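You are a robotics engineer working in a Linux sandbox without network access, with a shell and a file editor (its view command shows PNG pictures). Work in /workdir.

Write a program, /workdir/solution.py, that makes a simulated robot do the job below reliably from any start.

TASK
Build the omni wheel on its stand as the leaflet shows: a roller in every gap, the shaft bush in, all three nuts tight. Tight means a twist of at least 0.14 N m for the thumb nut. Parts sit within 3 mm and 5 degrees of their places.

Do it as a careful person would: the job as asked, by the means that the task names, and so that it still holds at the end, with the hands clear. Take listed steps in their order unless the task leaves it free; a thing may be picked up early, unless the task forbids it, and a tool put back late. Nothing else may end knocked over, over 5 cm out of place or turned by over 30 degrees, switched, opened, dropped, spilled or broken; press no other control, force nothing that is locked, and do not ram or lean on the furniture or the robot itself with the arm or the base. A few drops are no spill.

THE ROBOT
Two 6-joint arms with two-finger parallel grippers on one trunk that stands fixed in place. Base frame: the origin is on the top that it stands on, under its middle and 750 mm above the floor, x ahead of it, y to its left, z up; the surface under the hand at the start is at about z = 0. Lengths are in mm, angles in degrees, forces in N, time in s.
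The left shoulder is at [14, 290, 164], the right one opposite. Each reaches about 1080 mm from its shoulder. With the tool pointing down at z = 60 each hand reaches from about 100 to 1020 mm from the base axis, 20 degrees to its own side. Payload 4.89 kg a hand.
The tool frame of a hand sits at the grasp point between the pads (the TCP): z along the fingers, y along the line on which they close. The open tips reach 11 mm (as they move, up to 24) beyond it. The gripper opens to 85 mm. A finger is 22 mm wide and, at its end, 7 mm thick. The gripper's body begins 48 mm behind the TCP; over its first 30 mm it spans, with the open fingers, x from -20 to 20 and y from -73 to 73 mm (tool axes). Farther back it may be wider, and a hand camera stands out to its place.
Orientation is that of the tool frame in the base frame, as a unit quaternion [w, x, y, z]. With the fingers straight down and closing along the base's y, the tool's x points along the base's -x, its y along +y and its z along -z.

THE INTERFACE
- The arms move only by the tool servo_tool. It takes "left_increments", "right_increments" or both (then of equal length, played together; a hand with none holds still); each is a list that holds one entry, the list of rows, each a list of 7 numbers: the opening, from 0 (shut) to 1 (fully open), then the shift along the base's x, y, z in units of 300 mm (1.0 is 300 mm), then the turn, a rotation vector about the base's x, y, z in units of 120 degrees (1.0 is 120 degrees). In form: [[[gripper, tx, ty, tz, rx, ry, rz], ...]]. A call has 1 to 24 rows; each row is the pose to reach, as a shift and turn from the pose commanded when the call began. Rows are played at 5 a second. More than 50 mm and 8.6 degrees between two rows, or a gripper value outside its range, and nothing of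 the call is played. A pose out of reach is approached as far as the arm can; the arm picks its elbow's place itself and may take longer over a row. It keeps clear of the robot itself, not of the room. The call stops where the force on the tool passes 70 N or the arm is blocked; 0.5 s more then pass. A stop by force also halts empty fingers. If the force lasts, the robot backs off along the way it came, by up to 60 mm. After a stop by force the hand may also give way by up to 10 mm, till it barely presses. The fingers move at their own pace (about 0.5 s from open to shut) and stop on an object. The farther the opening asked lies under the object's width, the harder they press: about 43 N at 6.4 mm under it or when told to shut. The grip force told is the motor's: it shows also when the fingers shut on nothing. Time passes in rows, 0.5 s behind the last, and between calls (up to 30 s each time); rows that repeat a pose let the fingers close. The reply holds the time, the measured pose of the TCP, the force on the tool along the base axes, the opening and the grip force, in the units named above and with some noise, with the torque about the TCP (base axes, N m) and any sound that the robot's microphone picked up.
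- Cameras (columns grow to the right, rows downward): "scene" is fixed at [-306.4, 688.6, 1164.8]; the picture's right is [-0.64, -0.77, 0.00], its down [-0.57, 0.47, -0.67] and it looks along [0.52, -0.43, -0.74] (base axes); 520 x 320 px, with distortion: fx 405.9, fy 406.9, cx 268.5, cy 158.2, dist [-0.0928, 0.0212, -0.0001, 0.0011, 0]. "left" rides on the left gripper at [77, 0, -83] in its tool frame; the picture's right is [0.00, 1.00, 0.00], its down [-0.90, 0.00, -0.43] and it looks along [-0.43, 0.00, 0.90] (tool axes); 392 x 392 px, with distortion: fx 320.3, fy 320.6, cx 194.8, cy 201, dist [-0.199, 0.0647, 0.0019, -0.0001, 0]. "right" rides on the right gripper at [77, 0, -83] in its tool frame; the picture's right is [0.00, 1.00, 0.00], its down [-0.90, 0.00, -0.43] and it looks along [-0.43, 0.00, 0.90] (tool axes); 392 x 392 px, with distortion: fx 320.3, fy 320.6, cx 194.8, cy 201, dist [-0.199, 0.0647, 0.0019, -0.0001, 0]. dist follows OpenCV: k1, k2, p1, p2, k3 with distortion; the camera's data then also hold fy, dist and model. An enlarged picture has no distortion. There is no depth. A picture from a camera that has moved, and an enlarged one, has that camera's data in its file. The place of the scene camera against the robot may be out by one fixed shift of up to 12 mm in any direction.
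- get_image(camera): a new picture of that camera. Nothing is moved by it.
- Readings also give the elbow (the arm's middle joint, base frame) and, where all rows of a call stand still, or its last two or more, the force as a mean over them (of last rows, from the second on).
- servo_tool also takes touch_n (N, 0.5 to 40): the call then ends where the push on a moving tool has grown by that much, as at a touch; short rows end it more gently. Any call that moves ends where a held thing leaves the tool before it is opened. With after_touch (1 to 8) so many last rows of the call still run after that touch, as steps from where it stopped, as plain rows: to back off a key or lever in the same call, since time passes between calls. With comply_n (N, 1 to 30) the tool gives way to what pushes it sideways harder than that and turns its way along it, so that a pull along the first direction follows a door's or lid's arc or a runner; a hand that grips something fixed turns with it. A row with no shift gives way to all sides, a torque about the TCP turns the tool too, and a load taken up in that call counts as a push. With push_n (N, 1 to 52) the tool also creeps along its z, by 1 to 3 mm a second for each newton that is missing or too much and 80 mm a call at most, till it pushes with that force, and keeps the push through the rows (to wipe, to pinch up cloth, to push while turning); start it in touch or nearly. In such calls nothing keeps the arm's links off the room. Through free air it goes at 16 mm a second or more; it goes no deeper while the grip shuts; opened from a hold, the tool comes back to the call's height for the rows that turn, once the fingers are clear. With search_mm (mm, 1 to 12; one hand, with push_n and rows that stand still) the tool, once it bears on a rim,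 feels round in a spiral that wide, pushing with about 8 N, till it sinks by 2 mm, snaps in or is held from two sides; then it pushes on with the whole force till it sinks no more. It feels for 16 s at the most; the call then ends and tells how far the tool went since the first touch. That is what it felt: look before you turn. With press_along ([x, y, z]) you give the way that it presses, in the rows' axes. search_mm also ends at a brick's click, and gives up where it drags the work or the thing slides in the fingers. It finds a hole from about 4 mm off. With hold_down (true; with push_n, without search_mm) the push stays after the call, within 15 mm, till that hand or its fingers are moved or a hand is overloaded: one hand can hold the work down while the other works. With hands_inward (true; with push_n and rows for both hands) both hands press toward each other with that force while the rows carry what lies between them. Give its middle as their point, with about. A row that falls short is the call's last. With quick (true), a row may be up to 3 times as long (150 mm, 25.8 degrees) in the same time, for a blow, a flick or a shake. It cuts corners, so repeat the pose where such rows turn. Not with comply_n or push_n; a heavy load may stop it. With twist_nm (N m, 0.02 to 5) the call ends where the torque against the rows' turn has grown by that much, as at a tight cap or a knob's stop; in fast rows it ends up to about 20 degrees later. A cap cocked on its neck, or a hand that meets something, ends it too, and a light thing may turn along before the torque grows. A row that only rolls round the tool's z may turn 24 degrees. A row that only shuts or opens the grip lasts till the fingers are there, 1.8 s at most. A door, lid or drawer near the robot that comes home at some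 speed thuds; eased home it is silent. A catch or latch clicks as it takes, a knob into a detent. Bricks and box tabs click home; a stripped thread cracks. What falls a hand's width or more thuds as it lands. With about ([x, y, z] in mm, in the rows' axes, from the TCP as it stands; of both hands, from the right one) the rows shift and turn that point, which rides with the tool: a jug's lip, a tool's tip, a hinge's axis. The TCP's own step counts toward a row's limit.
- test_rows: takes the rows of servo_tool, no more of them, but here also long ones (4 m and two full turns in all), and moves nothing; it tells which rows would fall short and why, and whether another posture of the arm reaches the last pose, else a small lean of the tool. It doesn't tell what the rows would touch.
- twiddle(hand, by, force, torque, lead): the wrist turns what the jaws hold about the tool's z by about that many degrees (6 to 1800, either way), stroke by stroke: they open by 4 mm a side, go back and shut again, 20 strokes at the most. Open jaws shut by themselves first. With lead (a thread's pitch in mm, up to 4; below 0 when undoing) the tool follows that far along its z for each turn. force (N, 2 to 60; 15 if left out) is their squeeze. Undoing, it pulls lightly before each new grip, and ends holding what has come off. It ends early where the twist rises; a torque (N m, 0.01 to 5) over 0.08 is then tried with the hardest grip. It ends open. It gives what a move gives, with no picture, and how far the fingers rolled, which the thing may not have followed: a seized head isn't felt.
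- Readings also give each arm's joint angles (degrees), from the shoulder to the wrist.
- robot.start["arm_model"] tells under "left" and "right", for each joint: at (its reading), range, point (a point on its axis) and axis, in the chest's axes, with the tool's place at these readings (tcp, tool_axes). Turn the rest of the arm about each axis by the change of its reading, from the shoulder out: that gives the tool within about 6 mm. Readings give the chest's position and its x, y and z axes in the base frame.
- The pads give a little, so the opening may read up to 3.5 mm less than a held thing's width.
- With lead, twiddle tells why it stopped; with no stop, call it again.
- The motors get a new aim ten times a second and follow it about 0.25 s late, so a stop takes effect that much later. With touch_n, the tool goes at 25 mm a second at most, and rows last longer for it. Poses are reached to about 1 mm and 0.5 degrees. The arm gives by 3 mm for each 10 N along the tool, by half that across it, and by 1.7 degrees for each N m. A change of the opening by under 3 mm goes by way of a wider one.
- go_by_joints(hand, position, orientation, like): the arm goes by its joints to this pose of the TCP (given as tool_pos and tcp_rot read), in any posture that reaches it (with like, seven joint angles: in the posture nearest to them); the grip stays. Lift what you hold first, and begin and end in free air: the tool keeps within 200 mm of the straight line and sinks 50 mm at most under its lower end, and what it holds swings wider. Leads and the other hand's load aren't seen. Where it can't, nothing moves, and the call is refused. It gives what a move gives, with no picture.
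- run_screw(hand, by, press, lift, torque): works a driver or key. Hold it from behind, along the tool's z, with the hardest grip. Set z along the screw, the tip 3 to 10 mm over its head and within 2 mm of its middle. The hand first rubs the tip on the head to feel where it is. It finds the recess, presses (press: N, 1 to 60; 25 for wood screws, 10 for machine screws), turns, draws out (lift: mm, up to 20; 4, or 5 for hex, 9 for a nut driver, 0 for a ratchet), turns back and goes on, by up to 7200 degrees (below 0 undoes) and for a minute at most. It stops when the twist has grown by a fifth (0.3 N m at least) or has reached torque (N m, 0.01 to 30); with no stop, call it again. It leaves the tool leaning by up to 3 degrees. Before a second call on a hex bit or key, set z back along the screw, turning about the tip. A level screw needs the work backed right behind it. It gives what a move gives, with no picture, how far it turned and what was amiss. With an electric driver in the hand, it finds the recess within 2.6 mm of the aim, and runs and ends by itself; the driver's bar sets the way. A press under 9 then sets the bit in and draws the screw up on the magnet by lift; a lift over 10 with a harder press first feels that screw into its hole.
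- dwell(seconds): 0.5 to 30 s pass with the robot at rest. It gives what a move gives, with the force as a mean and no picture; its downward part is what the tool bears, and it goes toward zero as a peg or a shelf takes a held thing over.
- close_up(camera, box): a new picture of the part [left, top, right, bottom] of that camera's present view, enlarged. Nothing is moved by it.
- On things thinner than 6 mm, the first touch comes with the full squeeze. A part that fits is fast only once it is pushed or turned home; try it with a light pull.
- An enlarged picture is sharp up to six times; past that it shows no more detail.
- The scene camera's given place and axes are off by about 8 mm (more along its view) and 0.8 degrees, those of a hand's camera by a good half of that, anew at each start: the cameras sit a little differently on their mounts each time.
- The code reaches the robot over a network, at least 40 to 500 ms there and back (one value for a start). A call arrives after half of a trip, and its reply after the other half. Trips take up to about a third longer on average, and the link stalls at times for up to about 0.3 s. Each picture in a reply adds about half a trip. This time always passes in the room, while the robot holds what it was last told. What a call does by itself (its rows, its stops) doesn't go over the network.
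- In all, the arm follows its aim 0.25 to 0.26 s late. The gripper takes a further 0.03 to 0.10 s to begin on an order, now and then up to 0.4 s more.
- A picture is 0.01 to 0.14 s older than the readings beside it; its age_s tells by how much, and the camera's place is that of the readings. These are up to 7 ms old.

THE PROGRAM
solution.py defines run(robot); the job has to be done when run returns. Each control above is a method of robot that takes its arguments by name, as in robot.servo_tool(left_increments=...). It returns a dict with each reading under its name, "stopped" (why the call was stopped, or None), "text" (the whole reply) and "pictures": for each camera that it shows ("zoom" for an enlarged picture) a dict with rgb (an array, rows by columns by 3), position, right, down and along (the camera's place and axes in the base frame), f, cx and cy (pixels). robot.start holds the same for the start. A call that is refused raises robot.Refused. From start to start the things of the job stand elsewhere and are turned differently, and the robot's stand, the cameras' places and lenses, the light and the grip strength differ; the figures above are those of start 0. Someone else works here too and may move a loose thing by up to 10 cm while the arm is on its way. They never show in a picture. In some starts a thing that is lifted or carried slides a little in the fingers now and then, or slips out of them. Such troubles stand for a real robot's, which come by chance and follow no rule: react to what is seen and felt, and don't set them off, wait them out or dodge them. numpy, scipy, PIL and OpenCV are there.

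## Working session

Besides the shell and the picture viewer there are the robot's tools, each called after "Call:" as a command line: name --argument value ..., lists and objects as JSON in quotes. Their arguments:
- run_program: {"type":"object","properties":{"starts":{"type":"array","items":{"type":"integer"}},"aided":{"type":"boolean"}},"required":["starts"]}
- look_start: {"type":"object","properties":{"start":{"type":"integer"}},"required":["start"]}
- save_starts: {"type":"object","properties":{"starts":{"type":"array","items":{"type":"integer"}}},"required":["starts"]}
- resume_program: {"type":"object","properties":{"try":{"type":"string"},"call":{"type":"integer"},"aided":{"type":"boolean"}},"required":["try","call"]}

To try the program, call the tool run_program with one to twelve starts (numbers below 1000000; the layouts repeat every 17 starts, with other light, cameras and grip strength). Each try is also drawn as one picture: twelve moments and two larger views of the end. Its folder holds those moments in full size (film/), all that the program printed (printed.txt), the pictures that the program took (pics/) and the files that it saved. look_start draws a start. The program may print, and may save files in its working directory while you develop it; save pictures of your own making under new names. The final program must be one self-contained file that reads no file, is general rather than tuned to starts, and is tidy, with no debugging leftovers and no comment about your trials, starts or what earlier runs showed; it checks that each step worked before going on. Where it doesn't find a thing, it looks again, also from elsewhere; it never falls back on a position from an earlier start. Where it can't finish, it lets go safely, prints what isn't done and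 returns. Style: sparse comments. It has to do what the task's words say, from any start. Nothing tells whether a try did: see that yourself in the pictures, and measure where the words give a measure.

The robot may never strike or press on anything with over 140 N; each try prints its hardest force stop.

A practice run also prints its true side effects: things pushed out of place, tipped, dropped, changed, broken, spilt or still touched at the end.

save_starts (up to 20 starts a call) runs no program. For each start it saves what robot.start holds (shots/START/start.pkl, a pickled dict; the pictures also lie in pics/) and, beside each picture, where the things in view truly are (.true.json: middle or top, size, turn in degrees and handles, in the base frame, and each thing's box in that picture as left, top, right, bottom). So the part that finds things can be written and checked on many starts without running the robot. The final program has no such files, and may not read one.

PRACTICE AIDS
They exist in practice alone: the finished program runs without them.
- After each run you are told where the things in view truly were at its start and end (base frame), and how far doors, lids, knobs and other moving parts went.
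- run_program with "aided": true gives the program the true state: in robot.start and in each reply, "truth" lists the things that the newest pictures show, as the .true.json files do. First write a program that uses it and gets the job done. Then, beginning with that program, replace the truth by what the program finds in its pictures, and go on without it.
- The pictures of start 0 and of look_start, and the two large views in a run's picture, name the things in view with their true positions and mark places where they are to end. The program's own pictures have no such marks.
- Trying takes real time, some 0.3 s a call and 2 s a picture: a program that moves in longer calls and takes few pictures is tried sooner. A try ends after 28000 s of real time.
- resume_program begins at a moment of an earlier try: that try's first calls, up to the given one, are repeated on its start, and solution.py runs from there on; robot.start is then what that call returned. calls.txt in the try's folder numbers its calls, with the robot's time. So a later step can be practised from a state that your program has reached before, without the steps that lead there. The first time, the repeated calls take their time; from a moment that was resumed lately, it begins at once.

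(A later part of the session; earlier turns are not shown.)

```bash
cd /workdir/dev; cat src/d_table.py src/e_arm.py src/e_grasps.py
```

```text
# ---------------------------------------------------------------- what stands on the table

class Item:
    """A part, its pose if that is known, and the place where it last was."""

    def __init__(self, shape, pose):
        self.shape, self.pose = shape, pose
        self.place = None if pose is None else pose[:3, 3]


def box_points(low, high, pitch):
    """Points on the faces of a box."""
    points = lattice(*[np.linspace(a, b, int(np.ceil((b - a) / pitch)) + 1) for a, b in zip(low, high)]).reshape(-1, 3)
    return points[box_depth(points, np.array(low), np.array(high)) < 1e-6]


@functools.cache
def hand_points(width):
    """Points in the tool frame on the fingers, and on the rest of the hand."""
    pad, back, links = finger_boxes(width)
    fingers = np.vstack([box_points(*pad, 3.8), box_points(*back, 4.5)])
    rest = np.vstack([box_points(*links, 10), box_points((-20, 0, -100), (20, 73, -48), 13),
                      box_points((-54, 0, -118), (92, 18, -84), 13), box_points((-36, 0, -200), (36, 38, -100), 18)])
    return [np.vstack([half, half * (1, -1, 1)]) for half in (fingers, rest)]


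class Table:
    """The loose parts, the wheel so far, and a map of how high things stand."""
    CELL, TALL = 2.0, 270.0
    GRID = lattice(np.arange(-100, 780, CELL), np.arange(-740, 740, CELL), [0])[:, :, 0]

    def __init__(self):
        self.loose, self.built = [], []
        self.floor = np.zeros(self.GRID.shape[:2], np.float32)
        self.clutter = self.floor.copy()
        self.refresh()

    def cells(self, points):
        index = np.rint((points[..., :2] - self.GRID[0, 0, :2]) / self.CELL).astype(int)
        return tuple(np.moveaxis(np.clip(index, 0, np.array(self.floor.shape) - 1), -1, 0))

    @classmethod
    def disc(cls, radius):
        size = 2 * round(radius / cls.CELL) + 1
        return cv2.getStructuringElement(cv2.MORPH_ELLIPSE, (size, size))

    def chart(self, views):
        """Notes the boards, the rails on the right one, and how high all else may reach."""
        seen, wooden = 0, 0
        for view in views:
            shown = view.shows(self.GRID[::2, ::2] + 8 * UP).repeat(2, 0).repeat(2, 1)
            seen, wooden = seen + shown, wooden + shown * (wood(*view.tint(view.sample(self.GRID + 8 * UP))) - 0.5)
        self.floor[:] = 0
        for side in (1, -1):
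            board = self.find_board(wooden / np.maximum(seen, 1), side)
            board, _ = fit(nearest_views(views, board[:, 3]), BOARD, board, 5, (9, 9, 0.01, 0.01, 0.01, 5))
            local = at(inv(board), self.GRID) * (1, 1, 0)
            self.floor[BOARD.depth(local - UP) > 0] = 8
            for x0, x1, y0, y1, height in BOARD.rails if side < 0 else ():
                self.floor[box_depth(local, np.array([x0, y0, -9]), np.array([x1, y1, 9])) > -1] = 8 + height
        off_boards = cv2.dilate(self.floor, self.disc(4)) == 0
        self.clutter[:] = self.TALL * (off_boards & (self.GRID[..., 0] > 150))
        self.carve(views)
        self.refresh()

    def carve(self, views):
        """Lowers the clutter to the height from which some picture shows bare table behind it."""
        masks = []
        for view in views:
            r, g, b = view.tint(view.image)
            bare = ((neutral(r, g, b) > 0.7) & (g > 0.42)).astype(np.uint8)
            for finger in np.split(hand_points(round(view.width))[0], 2):
                cv2.fillConvexPoly(bare, cv2.convexHull(view.project(at(view.tool, finger)).astype(np.int32)), 0)
            patches, _ = ndimage.label(ndimage.binary_erosion(bare, iterations=2))
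            masks.append(((np.bincount(patches.flat)[patches] > 0.04 * patches.size) & (patches > 0)).astype(np.uint8))
        heights, hidden = 0, True
        for height in np.arange(0, self.TALL, 15):
            for view, mask in zip(views, masks):
                hidden = hidden & (view.sample(self.GRID[::2, ::2] + height * UP, mask) == 0)
            heights = heights + 15 * hidden
        self.clutter[:] = np.minimum(self.clutter, heights.repeat(2, 0).repeat(2, 1))

    def find_board(self, wooden, side):
        steps = np.arange(-220, 221, self.CELL)
        found = []
        for yaw in range(-30, 31, 2):
            inside = (BOARD.size - np.abs(at(spin(-yaw), lattice(steps, steps, [0])[:, :, 0])))[..., :2].min(2)
            scores = cv2.filter2D(wooden, -1, np.sign(inside) * (np.abs(inside) < 14)) * (side * self.GRID[..., 1] > 0)
            found.append((scores.max(), frame(self.GRID.reshape(-1, 3)[scores.argmax()] + 8 * UP) @ spin(yaw)))
        return max(found, key=lambda find: find[0])[1]

    def refresh(self, without=None):
        """Draws the height maps anew, leaving one item out."""
        heights, covered = self.floor.copy(), np.zeros(self.floor.shape, np.uint8)
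        placed = [item for item in self.loose + self.built if item.pose is not None]
        self.mapped = [item for item in placed if item is not without]
        for item in placed:
            points = at(item.pose, item.shape.skin)
            covered[self.cells(points)] = 1
            if item is not without:
                np.maximum.at(heights, self.cells(points), points[:, 2])
        self.clutter[cv2.dilate(covered, self.disc(6)) > 0] = 0
        broad = cv2.morphologyEx(self.clutter, cv2.MORPH_OPEN, self.disc(14)) > 0
        self.heights = np.maximum(heights, self.clutter * broad)
        self.padded = cv2.dilate(self.heights, self.disc(6))

    def clearance(self, tool, width):
        """How far the hand could sink from here before it came too near something."""
        return min(self.finger_room(tool, width), self.above(at(tool, hand_points(round(width))[1]), self.padded) - 2)

    def finger_room(self, tool, width):
        return self.above(at(tool, hand_points(round(width))[0]), self.heights)

    def headroom(self, tool, width, load=np.empty((0, 3))):
        """Like clearance, with more room to the sides and with the points of a load."""
        fingers, rest = hand_points(round(width))
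        return self.above(at(tool, np.vstack([fingers[::3], rest, load])), self.padded)

    def above(self, points, heights):
        return (points[:, 2] - heights[self.cells(points)]).min()

    def overlap(self, shape, pose):
        """How much of a part in this pose would lie inside other things."""
        points = at(pose, shape.skin[::17])
        inside = np.zeros(len(points), bool)
        for other, other_pose in self.around(pose[:3, 3], shape.radius):
            inside |= other.depth(at(inv(other_pose), points)) > -1
        return inside.mean() + 0.2 * (self.heights[self.cells(points)] > 110).mean()

    def around(self, place, reach):
        """The shapes and poses of the mapped items within reach of a place."""
        return [(item.shape, item.pose) for item in self.mapped
                if norm(item.pose[:3, 3] - place) < reach + item.shape.radius]

    def free_spots(self):
        """Empty places on the boards, each with the room round it."""
        room = ndimage.distance_transform_edt(self.heights == 8)[::10, ::10] * self.CELL
        return [(self.GRID[10 * i, 10 * j] + 8 * UP, room[i, j]) for i, j in np.argwhere(room > 30)]


# ---------------------------------------------------------------- the arms

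DOWN = frame(turn=(0, 180, 0))
OPEN = 85.0


def tool_pose(place, yaw):
    """Fingers straight down, the camera looking toward the heading yaw."""
    return frame(place) @ spin(yaw) @ DOWN


def view_pose(target, reach, yaw, pitch):
    """The tool pose at which the camera looks at the target, pitch degrees off straight down."""
    camera = spin(yaw) @ frame(turn=(0, 25.5 - pitch, 0)) @ DOWN @ CAMERA
    camera[:3, 3] = target - reach * camera[:3, 2]
    return camera @ inv(CAMERA)


class Lost(Again):
    """The held part has left the fingers."""

    def __init__(self, place):
        super().__init__('it slipped out')
        self.place = place


class Arm:
    """One arm with its gripper and its camera.

    pose is the measured pose of the tool and aim the commanded one; load is the held Item, posed in the tool frame.
    """

    def __init__(self, robot, side, table):
        self.robot, self.side, self.table = robot, side, table
        self.sign = 1 if side == 'left' else -1
        self.base = np.array(robot.start['arm_model'][side]['point'][0]) + robot.start['chest position']
        self.first_picture = robot.start['pictures'].get(side)
        self.error, self.white = np.eye(4), np.full(3, 180.0)
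        self.camera_shift, self.tool_shift = np.zeros(3), np.zeros(3)
        self.opening, self.load, self.source = OPEN, None, None
        self.read(robot.start)
        self.aim = self.pose

    def read(self, reply):
        w, x, y, z = reply[self.side + '_tcp_rot']
        self.pose = frame(reply[self.side + '_tool_pos'] + self.tool_shift)
        self.pose[:3, :3] = Rotation.from_quat([x, y, z, w]).as_matrix()
        self.width = reply[self.side + '_width']
        self.force = np.array(reply[self.side + '_ft_force'])
        self.torque = np.array(reply[self.side + '_wrist_torque'])
        return reply['stopped'] and reply['text']

    def shift(self, tool, camera):
        """Corrects the places that the robot tells for the tool and for the camera."""
        self.tool_shift, self.camera_shift = self.tool_shift + tool, self.camera_shift + camera
        self.pose, self.aim = frame(tool) @ self.pose, frame(tool) @ self.aim

    # reach

    def heading(self, pose):
        """The direction in which the arm points at this tool pose."""
        out = at(pose, (0, 0, -242)) - self.base
        return heading_of(out) + self.sign * np.degrees(np.arcsin(min(1, 134 / norm(out[:2]))))

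    def ease(self, pose):
        """Roughly how far this tool pose is from the arm's limits and from its own body."""
        plane = spin(self.heading(pose))[:3, :3]
        wrist = at(pose, (0, 0, -242)) - self.base
        link = unit(np.cross(pose[:3, 2], plane[:, 1]))
        stretch = norm(((wrist - 100 * link) @ plane)[::2])
        body = norm(((at(pose, (0, 0, -70)) - self.base) @ plane)[::2])
        roll = abs(heading_of(-link @ pose[:3, :3]))
        return min(stretch - 160, 790 - stretch, body - 174, norm(wrist[:2]) - 165, 10 * (167 - roll))

    def effort(self, pose):
        """How awkward a tool pose is."""
        x, y, yaw = self.angles(pose)
        return np.hypot(x, y) + 0.15 * abs(yaw - self.heading(pose)) + 2 * max(0, 15 - self.ease(pose))

    def angles(self, pose):
        """The tool's lean, as a turn, and its yaw, counted so that the last joint stays in range."""
        lean = swing(-UP, pose[:3, 2])
        heading = self.heading(pose)
        yaw = heading_of(-(frame(turn=-lean) @ pose)[:3, 0])
        return np.array([lean[0], lean[1], heading + wrapped(yaw - heading)])

    @property
    def yaw(self):
        return self.angles(self.aim)[2]

    def between(self, start, end, shares):
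        a, b = self.angles(start), self.angles(end)
        poses = []
        for share in shares:
            x, y, yaw = a + share * (b - a)
            poses.append(frame(start[:3, 3] + share * (end - start)[:3, 3], (x, y, 0)) @ spin(yaw) @ DOWN)
        return poses

    def way(self, start, end, pace):
        """Rows from start to end, at most pace mm apart, that speed up and slow down."""
        turn = np.abs(self.angles(end) - self.angles(start))
        rows = max(distance(start, end) / pace, (turn[2] + norm(turn[:2])) / 8)
        for count in itertools.count(1):
            speed = np.minimum(1, 0.5 * np.minimum(np.arange(count) + 1, np.arange(count, 0, -1)))
            if speed.sum() >= rows:
                return self.between(start, end, speed.cumsum() / speed.sum())

    def route(self, target, then=()):
        """Waypoints of a low, free way to the target from which the poses then are in reach too; or None."""
        load = at(self.load.pose, self.load.shape.skin[::29]) if self.load else np.empty((0, 3))

        def outward(pose):
            out = (pose[:3, 3] - self.base) * (1, 1, 0)
            return nudged(pose, unit(out) * max(0, 360 - norm(out)))

        def passing(stops):
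            return [pose for a, b in zip(stops, stops[1:]) for pose in self.way(a, b, 12)]

        def raised(leg):
            needed = [pose[2, 3] + 12 - room for pose in passing(leg)
                      if (room := self.table.headroom(pose, self.width, load)) < 10]
            return [rise(max(0, max(needed, default=0) - pose[2, 3])) @ pose for pose in leg]

        for stops in ([self.aim, target], [self.aim, outward(self.aim), outward(target), target]):
            stops = [pose for leg in zip(stops, stops[1:]) for pose in raised(leg)] + [target]
            poses = passing([self.aim] + stops + list(then))
            if min(map(self.ease, poses)) > min(-20, self.ease(self.aim) - 1):
                chosen = [poses[i] for i in np.unique(np.linspace(0, len(poses) - 1, 24).astype(int))]
                if 'short' not in self.robot.test_rows(**self.rows(chosen))['text']:
                    return stops
        return None

    # motion

    def rows(self, poses):
        rows, last = [], np.zeros(3)
        for pose in poses:
            turn = turn_of(pose @ inv(self.aim))
            last = min(turn, turn - 360 * unit(turn), key=lambda option: norm(option - last))
            rows.append(np.r_[self.opening / OPEN, (pose - self.aim)[:3, 3] / 300, last / 120].tolist())
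        return {self.side + '_increments': [rows]}

    def play(self, poses, **options):
        """Goes through the poses; tells whether a touch or the like stopped it."""
        for first in range(0, len(poses), 24):
            chunk = poses[first:first + 24]
            stopped = self.read(self.robot.servo_tool(**self.rows(chunk), **options))
            self.follow(chunk[-1], stopped)
            if self.load and (self.width < self.opening + 1.5 or 'left the tool' in (stopped or '')):
                place, self.load = (self.pose @ self.load.pose)[:3, 3], None
                raise Lost(place)
            if stopped:
                return True
        return False

    def follow(self, end, stopped):
        """Keeps aim in step with the pose that the robot holds as commanded."""
        travel = (end - self.aim)[:3, 3]
        miss, twist = (self.pose - end)[:3, 3], turn_of(self.pose @ inv(end))
        if stopped and "row's line" in stopped:
            along = unit(travel) * (unit(travel) @ miss)
            end, miss = nudged(end, along), miss - along
        elif stopped:
            end = self.pose
        elif norm(travel) > 5 and norm(self.force) < 3:
            end = nudged(end, 0.1 * miss, 0.05 * twist)
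        astray = norm(miss) > 2 + 0.4 * norm(self.force) or norm(twist) > 1.5
        self.aim = self.pose if astray else end

    def move(self, *targets, pace=44, **options):
        legs = [(a, b) for a, b in zip((self.aim,) + targets, targets) if not np.allclose(a, b, atol=1e-3)]
        return self.play([pose for a, b in legs for pose in self.way(a, b, pace)] + [targets[-1]], **options)

    def lift(self, height):
        self.move(rise(height) @ self.aim, pace=14)

    def go(self, target, then=()):
        """Travels to the target if there is a way; tells whether there was one."""
        stops = self.route(target, then)
        if stops is None:
            return False
        if self.move(*stops) or distance(self.pose, target) > 4:
            self.lift(20)
            raise Again('the arm was held up')
        return True

    def reach(self, target):
        if not self.go(target):
            raise Again('the arm finds no way')

    def park(self):
        home = tool_pose((360, self.sign * 400, 320), 0)
        if distance(self.aim, home) > 120 and not self.go(home):
            self.move(rise(max(0, 320 - self.aim[2, 3])) @ self.aim, home)

    def grip(self, opening):
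        self.opening, self.load = float(np.clip(opening, 0, OPEN)), None
        self.play([self.aim] * 3)

    # pictures

    def photograph(self, target=None, radius=None):
        """The whole picture, or an enlarged one of a ball round the target."""
        if target is None:
            return View(self.robot.get_image(camera=self.side)['pictures'][self.side], self, self.width)
        lens = View(self.first_picture, self, self.width)
        local = at(inv(self.pose @ CAMERA @ self.error), target)
        size = np.array(lens.image.shape[1::-1])
        half = np.clip(lens.focal[0] * radius / local[2], size.min() / 12, size.min() / 2)
        middle = np.clip(lens.pixels(local), half, size - half)
        box = np.rint(np.r_[middle - half, middle + half]).astype(int).tolist()
        return View(self.robot.close_up(camera=self.side, box=box)['pictures']['zoom'], self, self.width)

    def look(self, target, radius, pitch=25, unlike=()):
        """A picture of the target from a place in reach, and from another side than the views unlike."""
        sights = [view.eye - target for view in unlike]
        options = itertools.product((0, 60, 130, 220), (0, 35, -35, 70, -70, 110, -110, 150, -150), (0, 12, 25, 38))
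        yaw, self.opening = self.yaw, OPEN
        for back, turn, slant in sorted(options, key=lambda o: o[0] + 0.6 * abs(o[1]) + 2 * abs(o[2] - pitch)):
            pose = view_pose(target, 175 + radius + back, yaw + turn, slant)
            sight = at(pose, CAMERA[:3, 3]) - target
            if (all(angle_between(sight, other) > 23 for other in sights) and self.ease(pose) > 0
                    and self.table.headroom(pose, self.opening) > 15 and self.go(pose)):
                return self.photograph(target, radius)
        raise Again('no view of it')


# ---------------------------------------------------------------- ways to hold the parts

def lean_of(tool):
    return 180 - tilt_of(tool)


def unrolled(shape, pose):
    """The pose without a slight tilt; a turned part is also rolled about its axis so that its y lies level."""
    tilt = tilt_of(pose)
    if isinstance(shape, Plate):
        return levelled(pose) if tilt < 0.8 else pose
    if abs(wrapped(tilt, 90)) < 2.5:
        tilt -= wrapped(tilt, 90)
    return frame(pose[:3, 3]) @ spin(heading_of(pose[:3, 2])) @ frame(turn=(0, tilt, 0))


class Grasp:
    """A hold on a part. tips is the pose of the closed finger tips in the part's frame."""

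    def __init__(self, tips, width, cost, mounts):
        self.tool = tips @ rise(-tip_reach(width))
        self.width, self.cost, self.mounts = width, cost, mounts


def plate_grasps(plate):
    """On the floors of two opposite gaps, the leaning finger in the middle of the gap."""
    for gap, lean, less in itertools.product(range(6), (0, 12, -12, 22, -22, 30, -30, 36, -36), (0, 2)):
        dip = 11 * np.sin(np.radians(abs(lean)))
        depth = min(2 + 0.35 * plate.thickness, plate.thickness - 2 - dip) - less
        aside = (depth + dip) * np.tan(np.radians(lean)) / 2
        tips = spin(plate.first_gap + 60 * gap + 90) @ frame((-aside, 0, -depth), (0, lean, 0)) @ DOWN
        yield Grasp(tips, plate.width, 10 * less, True)


def side_grasps(shape, heights, steepest):
    """Across a turned part at these heights along its axis; it can be mounted if held no more than steepest off it."""
    for roll, pitch, beyond in itertools.product(range(0, 360, 15), range(-165, 181, 15), (0, 6)):
        sine = abs(np.sin(np.radians(pitch)))
        for rank, height in enumerate(heights if sine > 0.6 or not beyond else ()):
            tips = rise(height) @ spin(roll) @ frame((-np.sign(pitch) * beyond, 0, 0), (0, pitch, 0)) @ DOWN
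            yield Grasp(tips, shape.width, 8 * rank + (6 - beyond) * sine, abs(pitch) <= steepest)


def end_grasps():
    """On the end faces of a roller's body, above its pins."""
    along_axis = frame(turn=(0, 90, 0)) @ spin(90)
    for turn, short in itertools.product(ROLLER.alike, (4, 5.5)):
        yield Grasp(turn @ along_axis @ rise(-short), 30.0, 10 * (short - 4), True)


@functools.cache
def grasps(shape):
    if shape is ROLLER:
        return [*end_grasps(), *side_grasps(shape, (0,), -1)]
    if shape is BUSH:
        return list(side_grasps(shape, (22, 12, -15), 30))
    if shape is NUT:
        return list(side_grasps(shape, (-1, 1.5, 3.5), 0))
    return list(plate_grasps(shape))


def aligned(tool, load, goal):
    """The tool pose near this one at which the load lies at the goal."""
    held = tool @ load.pose
    if isinstance(load.shape, Plate):
        turn = min((turn_of(goal @ same @ inv(held)) for same in Plate.alike), key=norm)
    else:
        turn = swing(held[:3, 2], goal[:3, 2] * np.sign(goal[:3, 2] @ held[:3, 2]))
    tool = nudged(tool, turn=turn)
    return nudged(tool, (goal - tool @ load.pose)[:3, 3])


def misfit(shape, pose, goal):
    """How far a part is from the goal, in mm and in degrees."""
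    if isinstance(shape, Plate):
        return distance(pose, goal), min(norm(turn_of(goal @ same @ inv(pose))) for same in shape.alike)
    return distance(pose, goal), min(angle_between(pose[:3, 2], (goal @ same)[:3, 2]) for same in shape.alike)
```

```bash
cd /workdir/dev; cat src/f_job.py
```

```text
# ---------------------------------------------------------------- finding the parts

ORDER = [BLUE] + 6 * [ROLLER] + [GREY, ORANGE] + 6 * [ROLLER] + [WHITE, BUSH] + 3 * [NUT]
AREA = (90, 660, -660, 660)
SURE = 0.45


def table_white(views):
    pixels = np.vstack([view.image[::4, ::4].reshape(-1, 3) for view in views])
    level = pixels.min(1)
    return np.median(pixels[level > np.percentile(level, 65)], 0)


class Scout:
    """Looks for the stand and the parts, and keeps the table's map."""

    def __init__(self, arms, table):
        self.arms, self.table = arms, table
        self.views, self.stand = [], None

    def arm_for(self, place):
        """The arm that serves this place; the other one gets out of the way."""
        arm, other = self.arms if place[1] > self.stand[1, 3] + 100 else self.arms[::-1]
        other.park()
        return arm

    def overview(self, rows=(290, 460), columns=(40, 240, 450)):
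        self.views = []
        for arm, other in itertools.permutations(self.arms):
            other.park()
            views = []
            for index, y in enumerate(columns):
                for x in rows[::(-1) ** (index + 1)]:
                    arm.move(rise(max(0, 330 - arm.aim[2, 3])) @ arm.aim, view_pose((x, arm.sign * y - 25, 0), 450, 0, 0))
                    views.append(arm.photograph())
            arm.white = table_white(views)
            self.views += views

    def begin(self):
        for rows in ((290, 460), (210, 380)):
            self.overview(rows)
            for _, guess in sweep(self.views, STAND, (150, 550, -250, 250))[:2]:
                stands = [self.calibrate(arm, guess) for arm in self.arms]
                if all(stand is not None for stand in stands):
                    return self.map_table(stands)
        raise Failed('the stand was not found')

    def calibrate(self, arm, guess):
        """Finds the camera's true place on the hand, and the stand's pose, from views all round the stand."""
        middle, views, shifts = guess[:3, 3], [], []
        heading = arm.heading(tool_pose(middle, 0))
        for yaw, pitch, reach in ((-135, 25, 320), (-60, 42, 300), (0, 25, 250), (135, 25, 320), (60, 42, 300),
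                                  (0, 0, 330)):
            if arm.go(view_pose(middle, reach, heading + yaw, pitch)):
                views.append(arm.photograph(middle, 98))
                arm.play([arm.aim])
                shifts.append((views[-1].tool - arm.pose)[:3, 3])
        arm.park()
        for reach in (20, 10, 30) if len(views) > 2 else ():
            arm.error = frame()
            stand, _ = fit_with_camera(views, STAND, guess, reach)
            stand = max((stand @ spin(yaw) for yaw in (0, 90, 180, 270)),
                        key=lambda pose: sum(agreement(view, STAND, pose) for view in views))
            stand, score = fit_with_camera(views, STAND, stand, 2)
            if score > SURE:
                arm.shift(np.median(shifts, 0), 0)
                return stand
        arm.error = frame()
        return None

    def map_table(self, stands):
        self.stand = levelled(np.mean(stands, 0))
        self.stand[2, 3] = FLANGE_TOP
        for arm, stand in zip(self.arms, stands):
            arm.shift(*2 * [(self.stand - stand)[:3, 3]])
        self.table.built.append(Item(STAND, self.stand))
        self.table.chart(self.views)
        for shape in (BLUE, ORANGE, WHITE, GREY, NUT, ROLLER, BUSH):
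            y = self.stand[1, 3]
            side = (y - 60, AREA[3]) if isinstance(shape, Plate) else (AREA[2], y + 130)
            poses = self.spot(shape, self.views, AREA[:2] + side) + [None] * ORDER.count(shape)
            self.table.loose += [Item(shape, pose) for pose in poses[:ORDER.count(shape)]]
            self.table.refresh()

    def spot(self, shape, views, area):
        """Poses of such parts that are not yet in the map, likeliest first."""
        finds = [(score, pose) for score, pose in sweep(views, shape, area) if self.table.overlap(shape, pose) < 0.25]
        ranked = []
        for score, pose in sorted(finds, key=lambda find: -find[0])[:70]:
            near = [view for view in nearest_views(views, pose[:, 3])
                    if view.shows(at(pose, shape.edges[:, :3])).mean() > 0.7]
            if near:
                pose, _ = fit(near, shape, pose, 2, (3, 3, 3, 3, 3, 9))
                for part in filter(None, (shape, shape.marks)):
                    score += np.mean([agreement(view, part, pose) for view in near])
                ranked.append((score - self.table.overlap(shape, pose), pose))
        return [pose for _, pose in distinct_finds(ranked, max(17, 0.9 * shape.radius))]

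    def examine(self, arm, shape, place, spread, heights):
        """Looks for a part near the place from two sides; returns its pose, the agreement and the views."""
        views = []
        for pitch in (0, 25):
            views.append(arm.look(place, shape.radius + spread + 4, pitch, views))
        finds = search(views, shape, place, spread, heights, shape.attitudes, 400)
        finds = (find for find in finds if self.table.overlap(shape, find[1]) < 0.4)
        return *recognise(views, shape, finds, self.table.around(place, shape.radius + spread)), views

    def guesses(self, item):
        """Places where the item may lie, from near its last place to all over the table."""
        shape = item.shape
        if item.pose is not None:
            yield item.pose[:3, 3]
        if item.place is not None:
            place = item.place * (1, 1, 0) + 20 * UP
            arm = self.arm_for(place)
            top = 110 if norm((place - self.stand[:3, 3])[:2]) < 120 else 50
            pose, score, _ = self.examine(arm, shape, place + top / 4 * UP, 45, np.arange(8, top, 4))
            if score > 0.3:
                yield pose[:3, 3]
            views = []
            for pitch in (0, 25):
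                views.append(arm.look(place, 170, pitch, views))
            for pose in self.spot(shape, views, place[:2].repeat(2) + (-140, 140, -140, 140))[:2]:
                yield pose[:3, 3]
        for rows, columns in (((290, 460), (40, 240, 450)), ((210, 370, 520), (10, 160, 340, 520))):
            self.overview(rows, columns)
            for pose in self.spot(shape, self.views, AREA)[:4]:
                yield pose[:3, 3]
            place = self.stand[:3, 3] + 20 * UP
            pose, score, _ = self.examine(self.arm_for(place), shape, place, 70, np.arange(16, 112, 4))
            if score > 0.3:
                yield pose[:3, 3]

    def locate(self, item):
        """Measures the item's pose from near; returns the arm that saw it and its views."""
        for place in self.guesses(item):
            self.table.refresh(item)
            arm = self.arm_for(place)
            try:
                pose, score, views = self.examine(arm, item.shape, place, 10, place[2] + np.arange(-12, 13, 3))
            except Again:
                continue
            if score > SURE:
                item.pose, item.place = unrolled(item.shape, pose), pose[:3, 3]
                return arm, views
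        raise Failed(f'a {item.shape.name} was not found')


# ---------------------------------------------------------------- the job

class Job:
    def __init__(self, robot):
        self.robot, self.table = robot, Table()
        self.arms = [Arm(robot, side, self.table) for side in ('left', 'right')]
        self.scout = Scout(self.arms, self.table)

    def build(self):
        self.scout.begin()
        for shape in ORDER:
            self.install(shape)

    def seat(self, shape):
        """Where the next part of this shape belongs."""
        stand, built = self.scout.stand, self.table.built
        top = [item for item in built if not isinstance(item.shape, Round)][-1]
        count = sum(item.shape is shape for item in built)
        level = rise(top.pose[2, 3] - FLANGE_TOP) @ stand
        if shape is ROLLER:
            gap = top.pose @ spin(top.shape.first_gap + 60 * count)
            return unrolled(shape, gap @ frame((ROLLER_CIRCLE, 0, -ROLLER_SINK), (90, 0, 0)))
        if shape is NUT:
            return level @ frame(STUDS[count] + NUT.half * UP)
        return level @ rise(12 - BUSH.half if shape is BUSH else shape.thickness)

    def install(self, shape):
        item, seat = next(item for item in self.table.loose if item.shape is shape), self.seat(shape)
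        for _ in range(10):
            try:
                if self.attempt(item, seat):
                    self.table.loose.remove(item)
                    self.table.built.append(item)
                    return self.table.refresh()
            except Again as trouble:
                print(f'{shape.name}: {trouble}; trying again')
                self.empty_hands(item)
        raise Failed(f'the {shape.name} could not be fitted')

    def attempt(self, item, seat):
        """Takes the item one move nearer to its seat; tells whether it is there now."""
        arm, views = self.scout.locate(item)
        grasp, goal, tool = self.plan(arm, item, seat)
        self.pick(arm, item, grasp, views)
        try:
            if goal is not seat:
                self.set_down(arm, item, goal, tool)
                return False
            if item.shape is NUT:
                self.screw_on(arm, seat, tool)
            else:
                self.insert(arm, seat, tool)
        except Lost as loss:
            item.pose, item.place = None, loss.place
            raise
        self.check_seated(arm, item, seat)
        return True

    # planning

    def plan(self, arm, item, seat):
        """A grasp, a goal for the item and the tool's pose there. The goal is the seat or a place to grip it anew."""
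        shape, options = item.shape, []
        for grasp in grasps(shape):
            tool = item.pose @ grasp.tool
            if lean_of(tool) < 52 and arm.ease(tool) > -15:
                ways = [tool @ rise(-back) for back in (0, 12, 30)]
                if min(self.table.clearance(pose, grasp.width + extra) for pose in ways for extra in (0, 12)) > 0.5:
                    cramped = self.table.headroom(tool, grasp.width + 12) < 0
                    options.append((grasp.cost + arm.effort(tool) + 15 * cramped, grasp))
        options.sort(key=lambda option: option[0])

        @functools.cache
        def reachable(grasp):
            tool = item.pose @ grasp.tool
            return arm.route(tool @ rise(-30), [tool, rise(25) @ tool]) is not None

        for goal in itertools.chain([seat], self.rests(arm, item)):
            plans = []
            for cost, grasp in [option for option in options if option[1].mounts or goal is not seat][:150]:
                for tool in (goal @ same @ grasp.tool for same in shape.alike):
                    if lean_of(tool) < (5 if shape is ROLLER and goal is seat else 47) and arm.ease(tool) > 5:
                        plans.append((cost + arm.effort(tool), grasp, tool))
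            for _, grasp, tool in sorted(plans, key=lambda plan: plan[0]):
                if (goal is seat or self.table.clearance(tool, grasp.width + 6) > 0.5) and reachable(grasp):
                    return grasp, goal, tool
        raise Failed(f'a {shape.name} lies where it cannot be gripped')

    def rests(self, arm, item):
        """Poses at a free place in which the item can be put down, the most useful first."""
        spots = [(norm(place - item.place) - 3 * min(room, 70) + 2 * max(0, place[0] - 330), place)
                 for place, room in self.table.free_spots()
                 if room > item.shape.radius + 10 and arm.ease(tool_pose(place + 30 * UP, 0)) > 40
                 and arm.sign * (place[1] - self.scout.stand[1, 3] - 100) > 30]
        if spots:
            place = min(spots, key=lambda spot: spot[0])[1]
            yaws = 180 + arm.heading(tool_pose(place, 0)) + np.array([70, -70, 100, -100, 0, 180])
            if isinstance(item.shape, Plate):
                attitudes = item.shape.attitudes[::5]
            else:
                attitudes = [UPRIGHT] * (item.shape is not ROLLER) + [spin(yaw) @ frame(turn=(0, 90, 0)) for yaw in yaws]
            for attitude in attitudes:
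                yield frame(place - item.shape.lowest(attitude) * UP) @ attitude

    # handling

    def pick(self, arm, item, grasp, views):
        shape = item.shape
        arm.opening = grasp.width + 12
        arm.reach(item.pose @ grasp.tool @ rise(-30))
        view = arm.photograph(item.place, shape.radius + 10)
        pose, score = fit([view], shape, item.pose, 2, (2, 2, 0.3, 2, 2, 2), others=self.table.around(item.place, 20))
        if score < 0.8 * SURE or distance(pose, item.pose) > 3:
            raise Again('it has been moved')
        item.pose = nudged(item.pose, (pose - item.pose)[:3, 3])
        tool = item.pose @ grasp.tool
        arm.move(tool @ rise(-20))
        if arm.move(tool, pace=5, touch_n=6) and distance(arm.pose, tool) > 2:
            arm.move(tool @ rise(-30))
            raise Again('the fingers met something')
        arm.grip(grasp.width - 9)
        if abs(arm.width - grasp.width) > 3:
            arm.grip(grasp.width + 12)
            arm.move(tool @ rise(-30))
            raise Again('the fingers missed it')
        arm.load, arm.source = Item(shape, inv(arm.pose) @ item.pose), tool
        arm.lift(25)

    def measure_load(self, arm):
        """Finds how the load sits in the fingers, where it may have slid."""
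        shape = arm.load.shape
        view = arm.photograph((arm.pose @ arm.load.pose)[:3, 3], shape.radius + 10)
        expected = view.tool @ arm.load.pose
        best = fit([view], shape, expected, 2, (2, 2, 0.03, 0.5, 0.5, 0.5), view.pose)
        if best[1] < 0.65 or distance(best[0], expected) > 2:
            pads = rise(tip_reach(arm.width) - 3)
            for turn, x, z in itertools.product((0, 12, -12), (0, 5, -5), (0, 4, -4, 8)):
                guess = view.tool @ pads @ frame((x, 0, z), (0, turn, 0)) @ inv(pads) @ arm.load.pose
                found = fit([view], shape, guess, 2.5, (4, 1, 4, 1, 8, 1), view.tool)
                best = max(best, found, key=lambda result: result[1])
        if best[1] < SURE:
            raise Again('it does not show in the fingers')
        arm.load.pose = inv(view.tool) @ best[0]

    def lower(self, arm, goal, tool, entry, slack):
        """Lowers the load to the goal, feeling for the way in at the height entry above it."""
        arm.reach(rise(entry + 12) @ aligned(tool, arm.load, goal))
        for offset in np.vstack([np.zeros((2, 3)), ring((0, 0, 0), 1.2, 6)[:, :3]]):
            self.measure_load(arm)
            tool = frame(offset) @ aligned(tool, arm.load, goal)
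            stop = rise(np.clip(0.7 - self.table.finger_room(tool, arm.width + 6), 0, 8)) @ tool
            arm.move(rise(entry + 4) @ tool)
            if not arm.move(stop, pace=3, touch_n=6) or arm.pose[2, 3] - tool[2, 3] < slack:
                return
            arm.move(rise(entry + 8) @ tool, pace=14)
        raise Again('it does not go in')

    def release(self, arm, gap=7):
        arm.grip(arm.width + gap)
        arm.move(arm.aim @ rise(-12), rise(25) @ arm.aim @ rise(-12), pace=14)

    def insert(self, arm, seat, tool):
        shape = arm.load.shape
        if shape is ROLLER:
            self.lower(arm, seat, tool, 16, 2)
        elif shape is BUSH:
            self.lower(arm, seat, tool, 60, 12)
        else:
            self.lower(arm, seat, tool, STUD_TOP - seat[2, 3] + shape.thickness, 8)
        self.release(arm)
        if shape is BUSH:
            self.press(arm, at(seat, (0, 0, BUSH.half)))

    def press(self, arm, place):
        """Pushes down on a place with shut fingers."""
        tool = tool_pose(place + tip_reach(0) * UP, arm.yaw)
        arm.move(rise(35) @ tool)
        arm.grip(0)
        arm.move(rise(-6) @ tool, pace=3, touch_n=15)
        arm.opening = 50
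        arm.move(rise(35) @ tool, pace=14)

    def screw_on(self, arm, seat, tool):
        start = rise(STUD_TOP - 2 + NUT.half - seat[2, 3]) @ seat
        self.lower(arm, start, tool, 4, 6)
        raise Failed('stop')

    def set_down(self, arm, item, goal, tool):
        arm.reach(rise(20) @ aligned(tool, arm.load, goal))
        self.measure_load(arm)
        tool = aligned(tool, arm.load, goal)
        arm.move(rise(8) @ tool)
        arm.move(rise(-2) @ tool, pace=2, touch_n=2)
        item.pose, item.place = goal, goal[:3, 3]
        self.release(arm, 12)

    def empty_hands(self, item):
        """Puts back what a hand still holds."""
        for arm in self.arms:
            try:
                if arm.load:
                    arm.reach(rise(25) @ arm.source)
                    arm.move(arm.source, pace=3, touch_n=4)
                    self.release(arm, 12)
            except Lost as loss:
                item.pose, item.place = None, loss.place

    def check_seated(self, arm, item, seat):
        shape, place = item.shape, seat[:3, 3]
        item.pose, item.place = seat, place
        views = [arm.photograph(place, shape.radius + 10)]
        views.append(arm.look(place, shape.radius + 10, 0, views))
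        others = self.table.around(place, shape.radius)
        pose, _ = fit(views, shape, seat, 2, (5, 5, 5, 2, 2, 2), others=others)
        off, turned = misfit(shape, pose, seat)
        if np.mean([agreement(view, shape, pose, others) for view in views]) < 0.8 * SURE or off > 2.4 or turned > 4.5:
            raise Again('it is not seated')
        if isinstance(shape, Plate):
            item.pose = rise(seat[2, 3] - pose[2, 3]) @ levelled(pose)


def run(robot):
    job = Job(robot)
    job.build()
```

```bash
cd /workdir/dev; cat x4.py; echo ------; cat x5.py; echo -----; tail -32 ../runs/014_start2/calls.txt | cut -c1-200; echo; head -5 ../runs/014_start2/calls.txt | cut -c1-200; echo; cut -c1-260 ../runs/014_start2/log.txt | tail -40
```

```text
def _screw(self, arm, seat, tool):
    start = rise(STUD_TOP - 4 + NUT.half - seat[2, 3]) @ seat
    tool = tool_pose(tool[:3,3], 10)
    self.lower(arm, start, tool, 6, 8)
    log('start', desc(arm.pose @ arm.load.pose), arm.force, arm.pose[:3,3])
    def pic():
        v = arm.photograph(seat[:3, 3] + 5 * UP, 30); log('  pose', desc(arm.pose), arm.width)
        for dz in (0, 4, 8): fit([v], NUT, rise(dz) @ seat, 2, (.02, .02, 5, .1, .1, .1))
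    pic(); arm.load = None
    for by, lead in ((720, 1.0), (1800, 0.1), (1800, 0.1)):
        rep = self.robot.twiddle(hand=arm.side, by=by, lead=lead, torque=0.2)
        arm.read(rep); arm.aim = arm.pose; arm.opening = arm.width; log({k: v for k, v in rep.items() if not k.startswith(('left', 'right', 'chest', 'text'))})
        pic()
        arm.move(tool_pose([*arm.pose[:2, 3], 99.6 + tip_reach(20)], 10))
        if rep['stopped']: break
    for tw in (0.2, 0.3, 0.45, 0.7):
        arm.grip(11); base = arm.aim; log('T0', arm.torque)
        arm.play([base @ spin(a) for a in range(1, 21)], twist_nm=tw); log(tw, 'T', arm.torque, turn_of(inv(base) @ arm.pose))
        arm.play([arm.aim] * 3); log(tw, 'T', arm.torque, arm.force)
        arm.grip(29); arm.move(base); pic()
    raise Failed('stop')
Job.screw_on = _screw
------

def _inst(self, shape):
    arm = self.arms[1]; arm.read(self.robot.start); arm.aim = arm.pose; arm.opening = 29
    seat = self.seat(NUT); c = np.array([*arm.pose[:2, 3], 93 + tip_reach(20)])
    def T(a): return frame(c) @ spin(-a) @ frame((5, 0, 0)) @ DOWN
    arm.move(rise(6) @ T(-28)); arm.move(T(-28), pace=2, touch_n=5)
    for k in range(20):
        arm.grip(17)
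        st = arm.play([T(a) for a in np.linspace(-28, 28, 15)[1:]], twist_nm=0.09)
        log('stroke', k, st, arm.yaw, 'T', arm.torque, arm.force, arm.width)
        arm.grip(26); arm.play([T(a) for a in np.linspace(-arm.yaw, -28, 8)[1:]])
        if st: break
    v = arm.photograph(seat[:3, 3] + 5 * UP, 30); fit([v], NUT, seat, 2, (.02, .02, 5, .1, .1, .1))
    for k in range(4):
        arm.grip(11)
        for a in range(-28, 29, 4):
            arm.play([T(a)] * 2); log(k, a, round(-arm.yaw, 1), 'T', arm.torque[2], arm.force, arm.width)
        arm.grip(26); arm.play([T(a) for a in np.linspace(-arm.yaw, -28, 8)[1:]])
        v = arm.photograph(seat[:3, 3] + 5 * UP, 30); fit([v], NUT, seat, 2, (.02, .02, 5, .1, .1, .1))
    raise Failed('stop')
Job.install = _inst
-----
612 787.5 s close_up
613 788.5 s servo_tool
614 867.4 s twiddle
615 867.5 s close_up
616 869.7 s servo_tool
617 871.1 s twiddle
618 871.2 s close_up
619 872.2 s servo_tool
620 874.1 s servo_tool
621 878.7 s servo_tool
622 879.9 s servo_tool
623 881.6 s servo_tool
624 883.2 s servo_tool
625 883.4 s close_up
626 885.0 s servo_tool
627 889.6 s servo_tool
628 890.7 s servo_tool
629 892.5 s servo_tool
630 894.0 s servo_tool
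631 894.1 s close_up
632 895.5 s servo_tool
633 900.1 s servo_tool
634 901.2 s servo_tool
635 903.0 s servo_tool
636 904.6 s servo_tool
637 904.6 s close_up
638 906.1 s servo_tool
639 910.6 s servo_tool
640 911.8 s servo_tool
641 913.5 s servo_tool
642 915.1 s servo_tool
643 915.1 s close_up

1 0.1 s test_rows
2 2.0 s servo_tool
3 4.0 s servo_tool
4 4.0 s get_image
5 5.8 s servo_tool

[637 905s]   fit pic nut [637] [357.94  49.51  94.99] tilt 0.0 ax 73 yaw -0.4 d [-0.    0.    0.99] [-0.  0.  0.] score 0.76
[637 905s]   fit pic nut [637] [357.94  49.51  95.18] tilt 0.0 ax 91 yaw -0.4 d [-0.    0.   -2.82] [-0. -0.  0.] score 0.75
[637 905s]   fit pic nut [637] [357.94  49.5  101.39] tilt 0.0 ax 130 yaw -0.4 d [-0.   -0.   -0.61] [-0. -0.  0.] score 0.38
[638 906s]   grip 11.0 -> 10.8 [357.4   49.08 125.27] err [-0.3  -0.2   1.85] F [-1.3 -1.   5.1]
[638 906s] T0 [-0.04  0.01 -0.04]
[639 911s] 0.7 T [-0.05  0.    0.02] [-0.01  0.11 20.21]
[640 912s] 0.7 T [-0.01  0.04  0.05] [-0.8 -0.2  6.6]
[641 914s]   grip 29.0 -> 28.7 [358.3   49.48 125.17] err [0.6  0.2  1.75] F [ 0.4 -0.4 -0.7]
[643 915s]   pose [357.6   48.48 123.17] tilt 179.8 ax -175 yaw -170.0 28.7
[643 915s]   fit pic nut [643] [357.94  49.5   94.78] tilt 0.0 ax -44 yaw -0.4 d [0.   0.   0.78] [ 0.  0. -0.] score 0.80
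[643 915s]   fit pic nut [643] [357.94  49.5   94.88] tilt 0.0 ax -74 yaw -0.4 d [ 0.   -0.   -3.12] [ 0.  0. -0.] score 0.81
[643 915s]   fit pic nut [643] [357.94  49.5  101.48] tilt 0.0 ax -85 yaw -0.4 d [ 0.   -0.   -0.52] [ 0.  0. -0.] score 0.41
[643 915s] Traceback (most recent call last):
  File "solution.py", line 1510, in run
    try: _run(_Spy(robot))
         ~~~~^^^^^^^^^^^^^
  File "solution.py", line 1430, in run
    job.build()
    ~~~~~~~~~^^
  File "solution.py", line 1506, in _b
    return _build(job)
  File "solution.py", line 1218, in build
    self.install(shape)
    ~~~~~~~~~~~~^^^^^^^
  File "solution.py", line 1505, in <lambda>
    Job.install = lambda s, shape: inst(s, shape) if next(cnt) >= done else None
                                   ~~~~^^^^^^^^^^
  File "solution.py", line 1473, in g
    r = f(*a, **k)
  File "solution.py", line 1237, in install
    if self.attempt(item, seat):
       ~~~~~~~~~~~~^^^^^^^^^^^^
  File "solution.py", line 1256, in attempt
    self.screw_on(arm, seat, tool)
    ~~~~~~~~~~~~~^^^^^^^^^^^^^^^^^
  File "solution.py", line 1534, in _screw
    raise Failed('stop')
<run_path>.Failed: stop

[643 915s] END real 399
```

```bash
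cd /workdir/dev; sed -n 585,616p ../runs/014_start2/calls.txt; echo; sed -n 585,622p ../runs/015_start2/calls.txt | paste - - - ; echo; cut -c1-220 ../runs/014_start2/log.txt | head -40; echo; cut -c1-200 ../runs/015_start2/log.txt | head -8
```

```text
585 701.7 s servo_tool
586 703.2 s servo_tool
587 703.3 s close_up
588 703.4 s test_rows
589 705.1 s servo_tool
590 705.0 s close_up
591 705.9 s test_rows
592 709.5 s servo_tool
593 709.5 s close_up
594 709.6 s test_rows
595 712.1 s servo_tool
596 712.2 s close_up
597 713.6 s test_rows
598 713.6 s test_rows
599 719.4 s servo_tool
600 719.4 s close_up
601 720.5 s servo_tool
602 722.4 s servo_tool
603 723.8 s servo_tool
604 725.1 s servo_tool
605 725.1 s test_rows
606 728.5 s servo_tool
607 728.5 s close_up
608 729.5 s servo_tool
609 731.3 s servo_tool
610 731.4 s close_up
611 787.4 s twiddle
612 787.5 s close_up
613 788.5 s servo_tool
614 867.4 s twiddle
615 867.5 s close_up
616 869.7 s servo_tool

585 701.7 s servo_tool	586 703.2 s servo_tool	587 703.3 s close_up
588 703.4 s test_rows	589 705.1 s servo_tool	590 705.0 s close_up
591 705.9 s test_rows	592 709.5 s servo_tool	593 709.5 s close_up
594 709.6 s test_rows	595 712.1 s servo_tool	596 712.2 s close_up
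597 713.6 s test_rows	598 713.6 s test_rows	599 719.4 s servo_tool
600 719.4 s close_up	601 720.5 s servo_tool	602 722.4 s servo_tool
603 723.8 s servo_tool	604 725.1 s servo_tool	605 725.1 s test_rows
606 727.0 s servo_tool	607 727.1 s close_up	608 728.1 s servo_tool
609 729.8 s servo_tool	610 729.9 s close_up	611 732.0 s twiddle
612 732.1 s close_up	613 733.1 s servo_tool	614 735.5 s twiddle
615 738.2 s servo_tool	616 739.7 s servo_tool	617 741.1 s servo_tool
618 744.4 s servo_tool	619 745.8 s servo_tool	620 747.7 s servo_tool
621 749.3 s servo_tool	622 752.6 s servo_tool	

[590 0s] === STEP 18 nut real 1
[596 712s]   examine right nut [343.3 -45.1   7.4] 10 [593, 596] -> [344.65 -43.93   7.66] tilt 3.2 ax -133 yaw -61.3 score 0.60
[597 712s]   plan seat pick [ 2. -2. 77.] put [ 0. -0. 45.] [ 0.    0.   22.82]
[600 719s]   fit pick nut [600] [343.85 -43.79   7.53] tilt 1.9 ax -140 yaw -132.9 d [-0.8   0.14 -0.14] [-1.1  0.7 -0. ] score 0.80
[603 724s]   grip 11.0 -> 19.7 [343.6  -45.12  30.07] err [ 0.55 -0.37 -0.23] F [-0.7 -0.7  0.6]
[607 728s]   fit measure_load nut [607] [357.97  49.13 118.39] tilt 0.1 ax -7 yaw 160.1 d [ 0.08 -0.27  0.01] [-0.   0.2  0. ] score 0.80
[609 731s] start [357.81  49.79 100.21] tilt 0.2 ax -93 yaw 160.2 [ 2.5  3.  -0.6] [357.5   49.28 122.77]
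[610 731s]   pose [357.5   49.28 122.77] tilt 179.7 ax 69 yaw -169.8 19.7
[610 731s]   fit pic nut [610] [357.94  49.5   92.63] tilt 0.0 ax -14 yaw -0.4 d [ 0.   -0.   -1.37] [ 0.  0. -0.] score 0.37
[610 731s]   fit pic nut [610] [357.94  49.5  100.69] tilt 0.0 ax 52 yaw -0.4 d [0.   0.   2.69] [-0.  0. -0.] score 0.77
[610 731s]   fit pic nut [610] [357.94  49.5  100.71] tilt 0.0 ax 53 yaw -0.4 d [ 0.    0.   -1.29] [-0.  0. -0.] score 0.77
[611 787s]       < twiddle {'hand': 'right', 'by': 720, 'lead': 1.0, 'torque': 0.2} fingers rolled: 720.0 | strokes: 7  [357.8, 49.8, 122.2] [-0.1, 0.1, -0.1] 30.5
[611 787s] {'stopped': None, 'time': 787.4, 'fingers rolled': 720.0, 'strokes': 7, 'pictures': {}}
[612 787s]   pose [357.7   49.68 121.67] tilt 179.6 ax -67 yaw -170.5 30.5
[612 787s]   fit pic nut [612] [357.94  49.5   98.33] tilt 0.0 ax 69 yaw -0.4 d [0.   0.   4.33] [-0.  0. -0.] score 0.81
[612 787s]   fit pic nut [612] [357.94  49.5   98.35] tilt 0.0 ax 83 yaw -0.4 d [0.   0.   0.35] [-0.  0. -0.] score 0.81
[612 787s]   fit pic nut [612] [357.94  49.5   98.4 ] tilt 0.0 ax 129 yaw -0.4 d [ 0.   0.  -3.6] [-0. -0. -0.] score 0.81
[614 867s]       < twiddle {'hand': 'right', 'by': 1800, 'lead': 0.1, 'torque': 0.2} fingers rolled: 1158.0 | strokes: 10  [358.1, 49.5, 122.5] [0.1, 0.5, -0.7] 29.4
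[614 867s] {'stopped': None, 'time': 867.4, 'fingers rolled': 1158.0, 'strokes': 10, 'pictures': {}}
[615 867s]   pose [358.    49.38 121.97] tilt 179.1 ax 8 yaw 150.0 29.4
[615 867s]   fit pic nut [615] [357.94  49.5   95.24] tilt 0.0 ax 19 yaw -0.4 d [0.   0.   1.24] [-0.  0.  0.] score 0.75
[615 867s]   fit pic nut [615] [357.94  49.5   95.26] tilt 0.0 ax 26 yaw -0.4 d [ 0.    0.   -2.74] [-0.  0.  0.] score 0.75
[615 867s]   fit pic nut [615] [357.94  49.5   99.01] tilt 0.0 ax -12 yaw -0.4 d [-0.    0.   -2.99] [ 0.  0. -0.] score 0.44
[617 871s]       < twiddle {'hand': 'right', 'by': 1800, 'lead': 0.1, 'torque': 0.2} fingers rolled: 0.0 | strokes: 0 | stopped: the grip shut on nothing | STOP [357.8, 49.4, 125.6] [-0.2, 0.3, 0.9] 0.1
[617 871s] {'stopped': 'the grip shut on nothing', 'time': 871.1, 'fingers rolled': 0.0, 'strokes': 0, 'pictures': {}}
[618 871s]   pose [357.7   49.28 125.07] tilt 179.6 ax -29 yaw -169.9 0.1
[618 871s]   fit pic nut [618] [357.94  49.5   96.46] tilt 0.0 ax -10 yaw -0.4 d [ 0.   -0.    2.46] [0. 0. 0.] score 0.75
[618 871s]   fit pic nut [618] [357.94  49.5   96.52] tilt 0.0 ax -17 yaw -0.4 d [-0.   -0.   -1.48] [0. 0. 0.] score 0.75
[618 871s]   fit pic nut [618] [357.94  49.5  102.  ] tilt 0.0 ax 0 yaw -0.4 d [0. 0. 0.] [0. 0. 0.] score 0.00
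[620 874s]   grip 11.0 -> 10.9 [357.6   49.38 125.47] err [-0.1   0.1   2.05] F [-0.8  0.2  0.9]
[620 874s] T0 [ 0.   -0.02 -0.02]
[621 879s] 0.2 T [-0.01  0.    0.03] [-0.1  -0.12 19.98]
[622 880s] 0.2 T [ 0.01 -0.01  0.01] [1.2 1.1 3.9]
[623 882s]   grip 29.0 -> 29.1 [358.3   49.18 125.37] err [ 0.6  -0.1   1.95] F [-0.5 -0.2  0. ]
[625 883s]   pose [357.6   48.68 123.57] tilt 180.0 ax 0 yaw -169.9 29.1
[625 883s]   fit pic nut [625] [357.94  49.5   95.09] tilt 0.0 ax -8 yaw -0.4 d [0.   0.   1.09] [ 0.  0. -0.] score 0.79
[625 883s]   fit pic nut [625] [357.94  49.5   95.13] tilt 0.0 ax 2 yaw -0.4 d [ 0.    0.   -2.87] [-0.  0. -0.] score 0.79
[625 883s]   fit pic nut [625] [357.94  49.5  100.67] tilt 0.0 ax 118 yaw -0.4 d [-0.   -0.   -1.33] [-0. -0. -0.] score 0.39
[626 885s]   grip 11.0 -> 10.6 [357.7   48.48 125.27] err [ 0.   -0.8   1.85] F [-0.7 -0.6  4.9]
[626 885s] T0 [ 0.05 -0.02  0.01]

[593 741s]   grip 17.0 -> 16.5 [349.7  -23.82 116.87] err [-0.19  0.05  0.03] F [ 1.1 -1.2  0.5]
[594 744s] stroke 0 False -28.000000000000007 T [ 0.01 -0.01  0.  ] [ 0.4 -0.4  0.5] 16.5
[595 746s]   grip 26.0 -> 26.0 [349.8  -28.42 117.07] err [-0.11  0.15  0.25] F [ 0.6 -0.5  0. ]
[597 749s]   grip 17.0 -> 16.8 [349.5  -24.32 117.67] err [-0.41 -0.45  0.85] F [-0.6 -0.3  0.2]
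[598 753s] stroke 1 False -28.000000000000007 T [-0.01  0.01  0.01] [ 0.3 -0.5 -0.3] 16.8
[599 754s]   grip 26.0 -> 26.2 [350.4  -28.42 117.07] err [0.49 0.15 0.25] F [-0.6 -0.6 -0.4]
[601 757s]   grip 17.0 -> 16.9 [349.9  -23.22 117.07] err [-0.01  0.65  0.25] F [-0.3  0.7 -0.2]
[602 761s] stroke 2 False -28.000000000000007 T [ 0.03 -0.03  0.05] [-0.3 -0.3  0.3] 16.9
```

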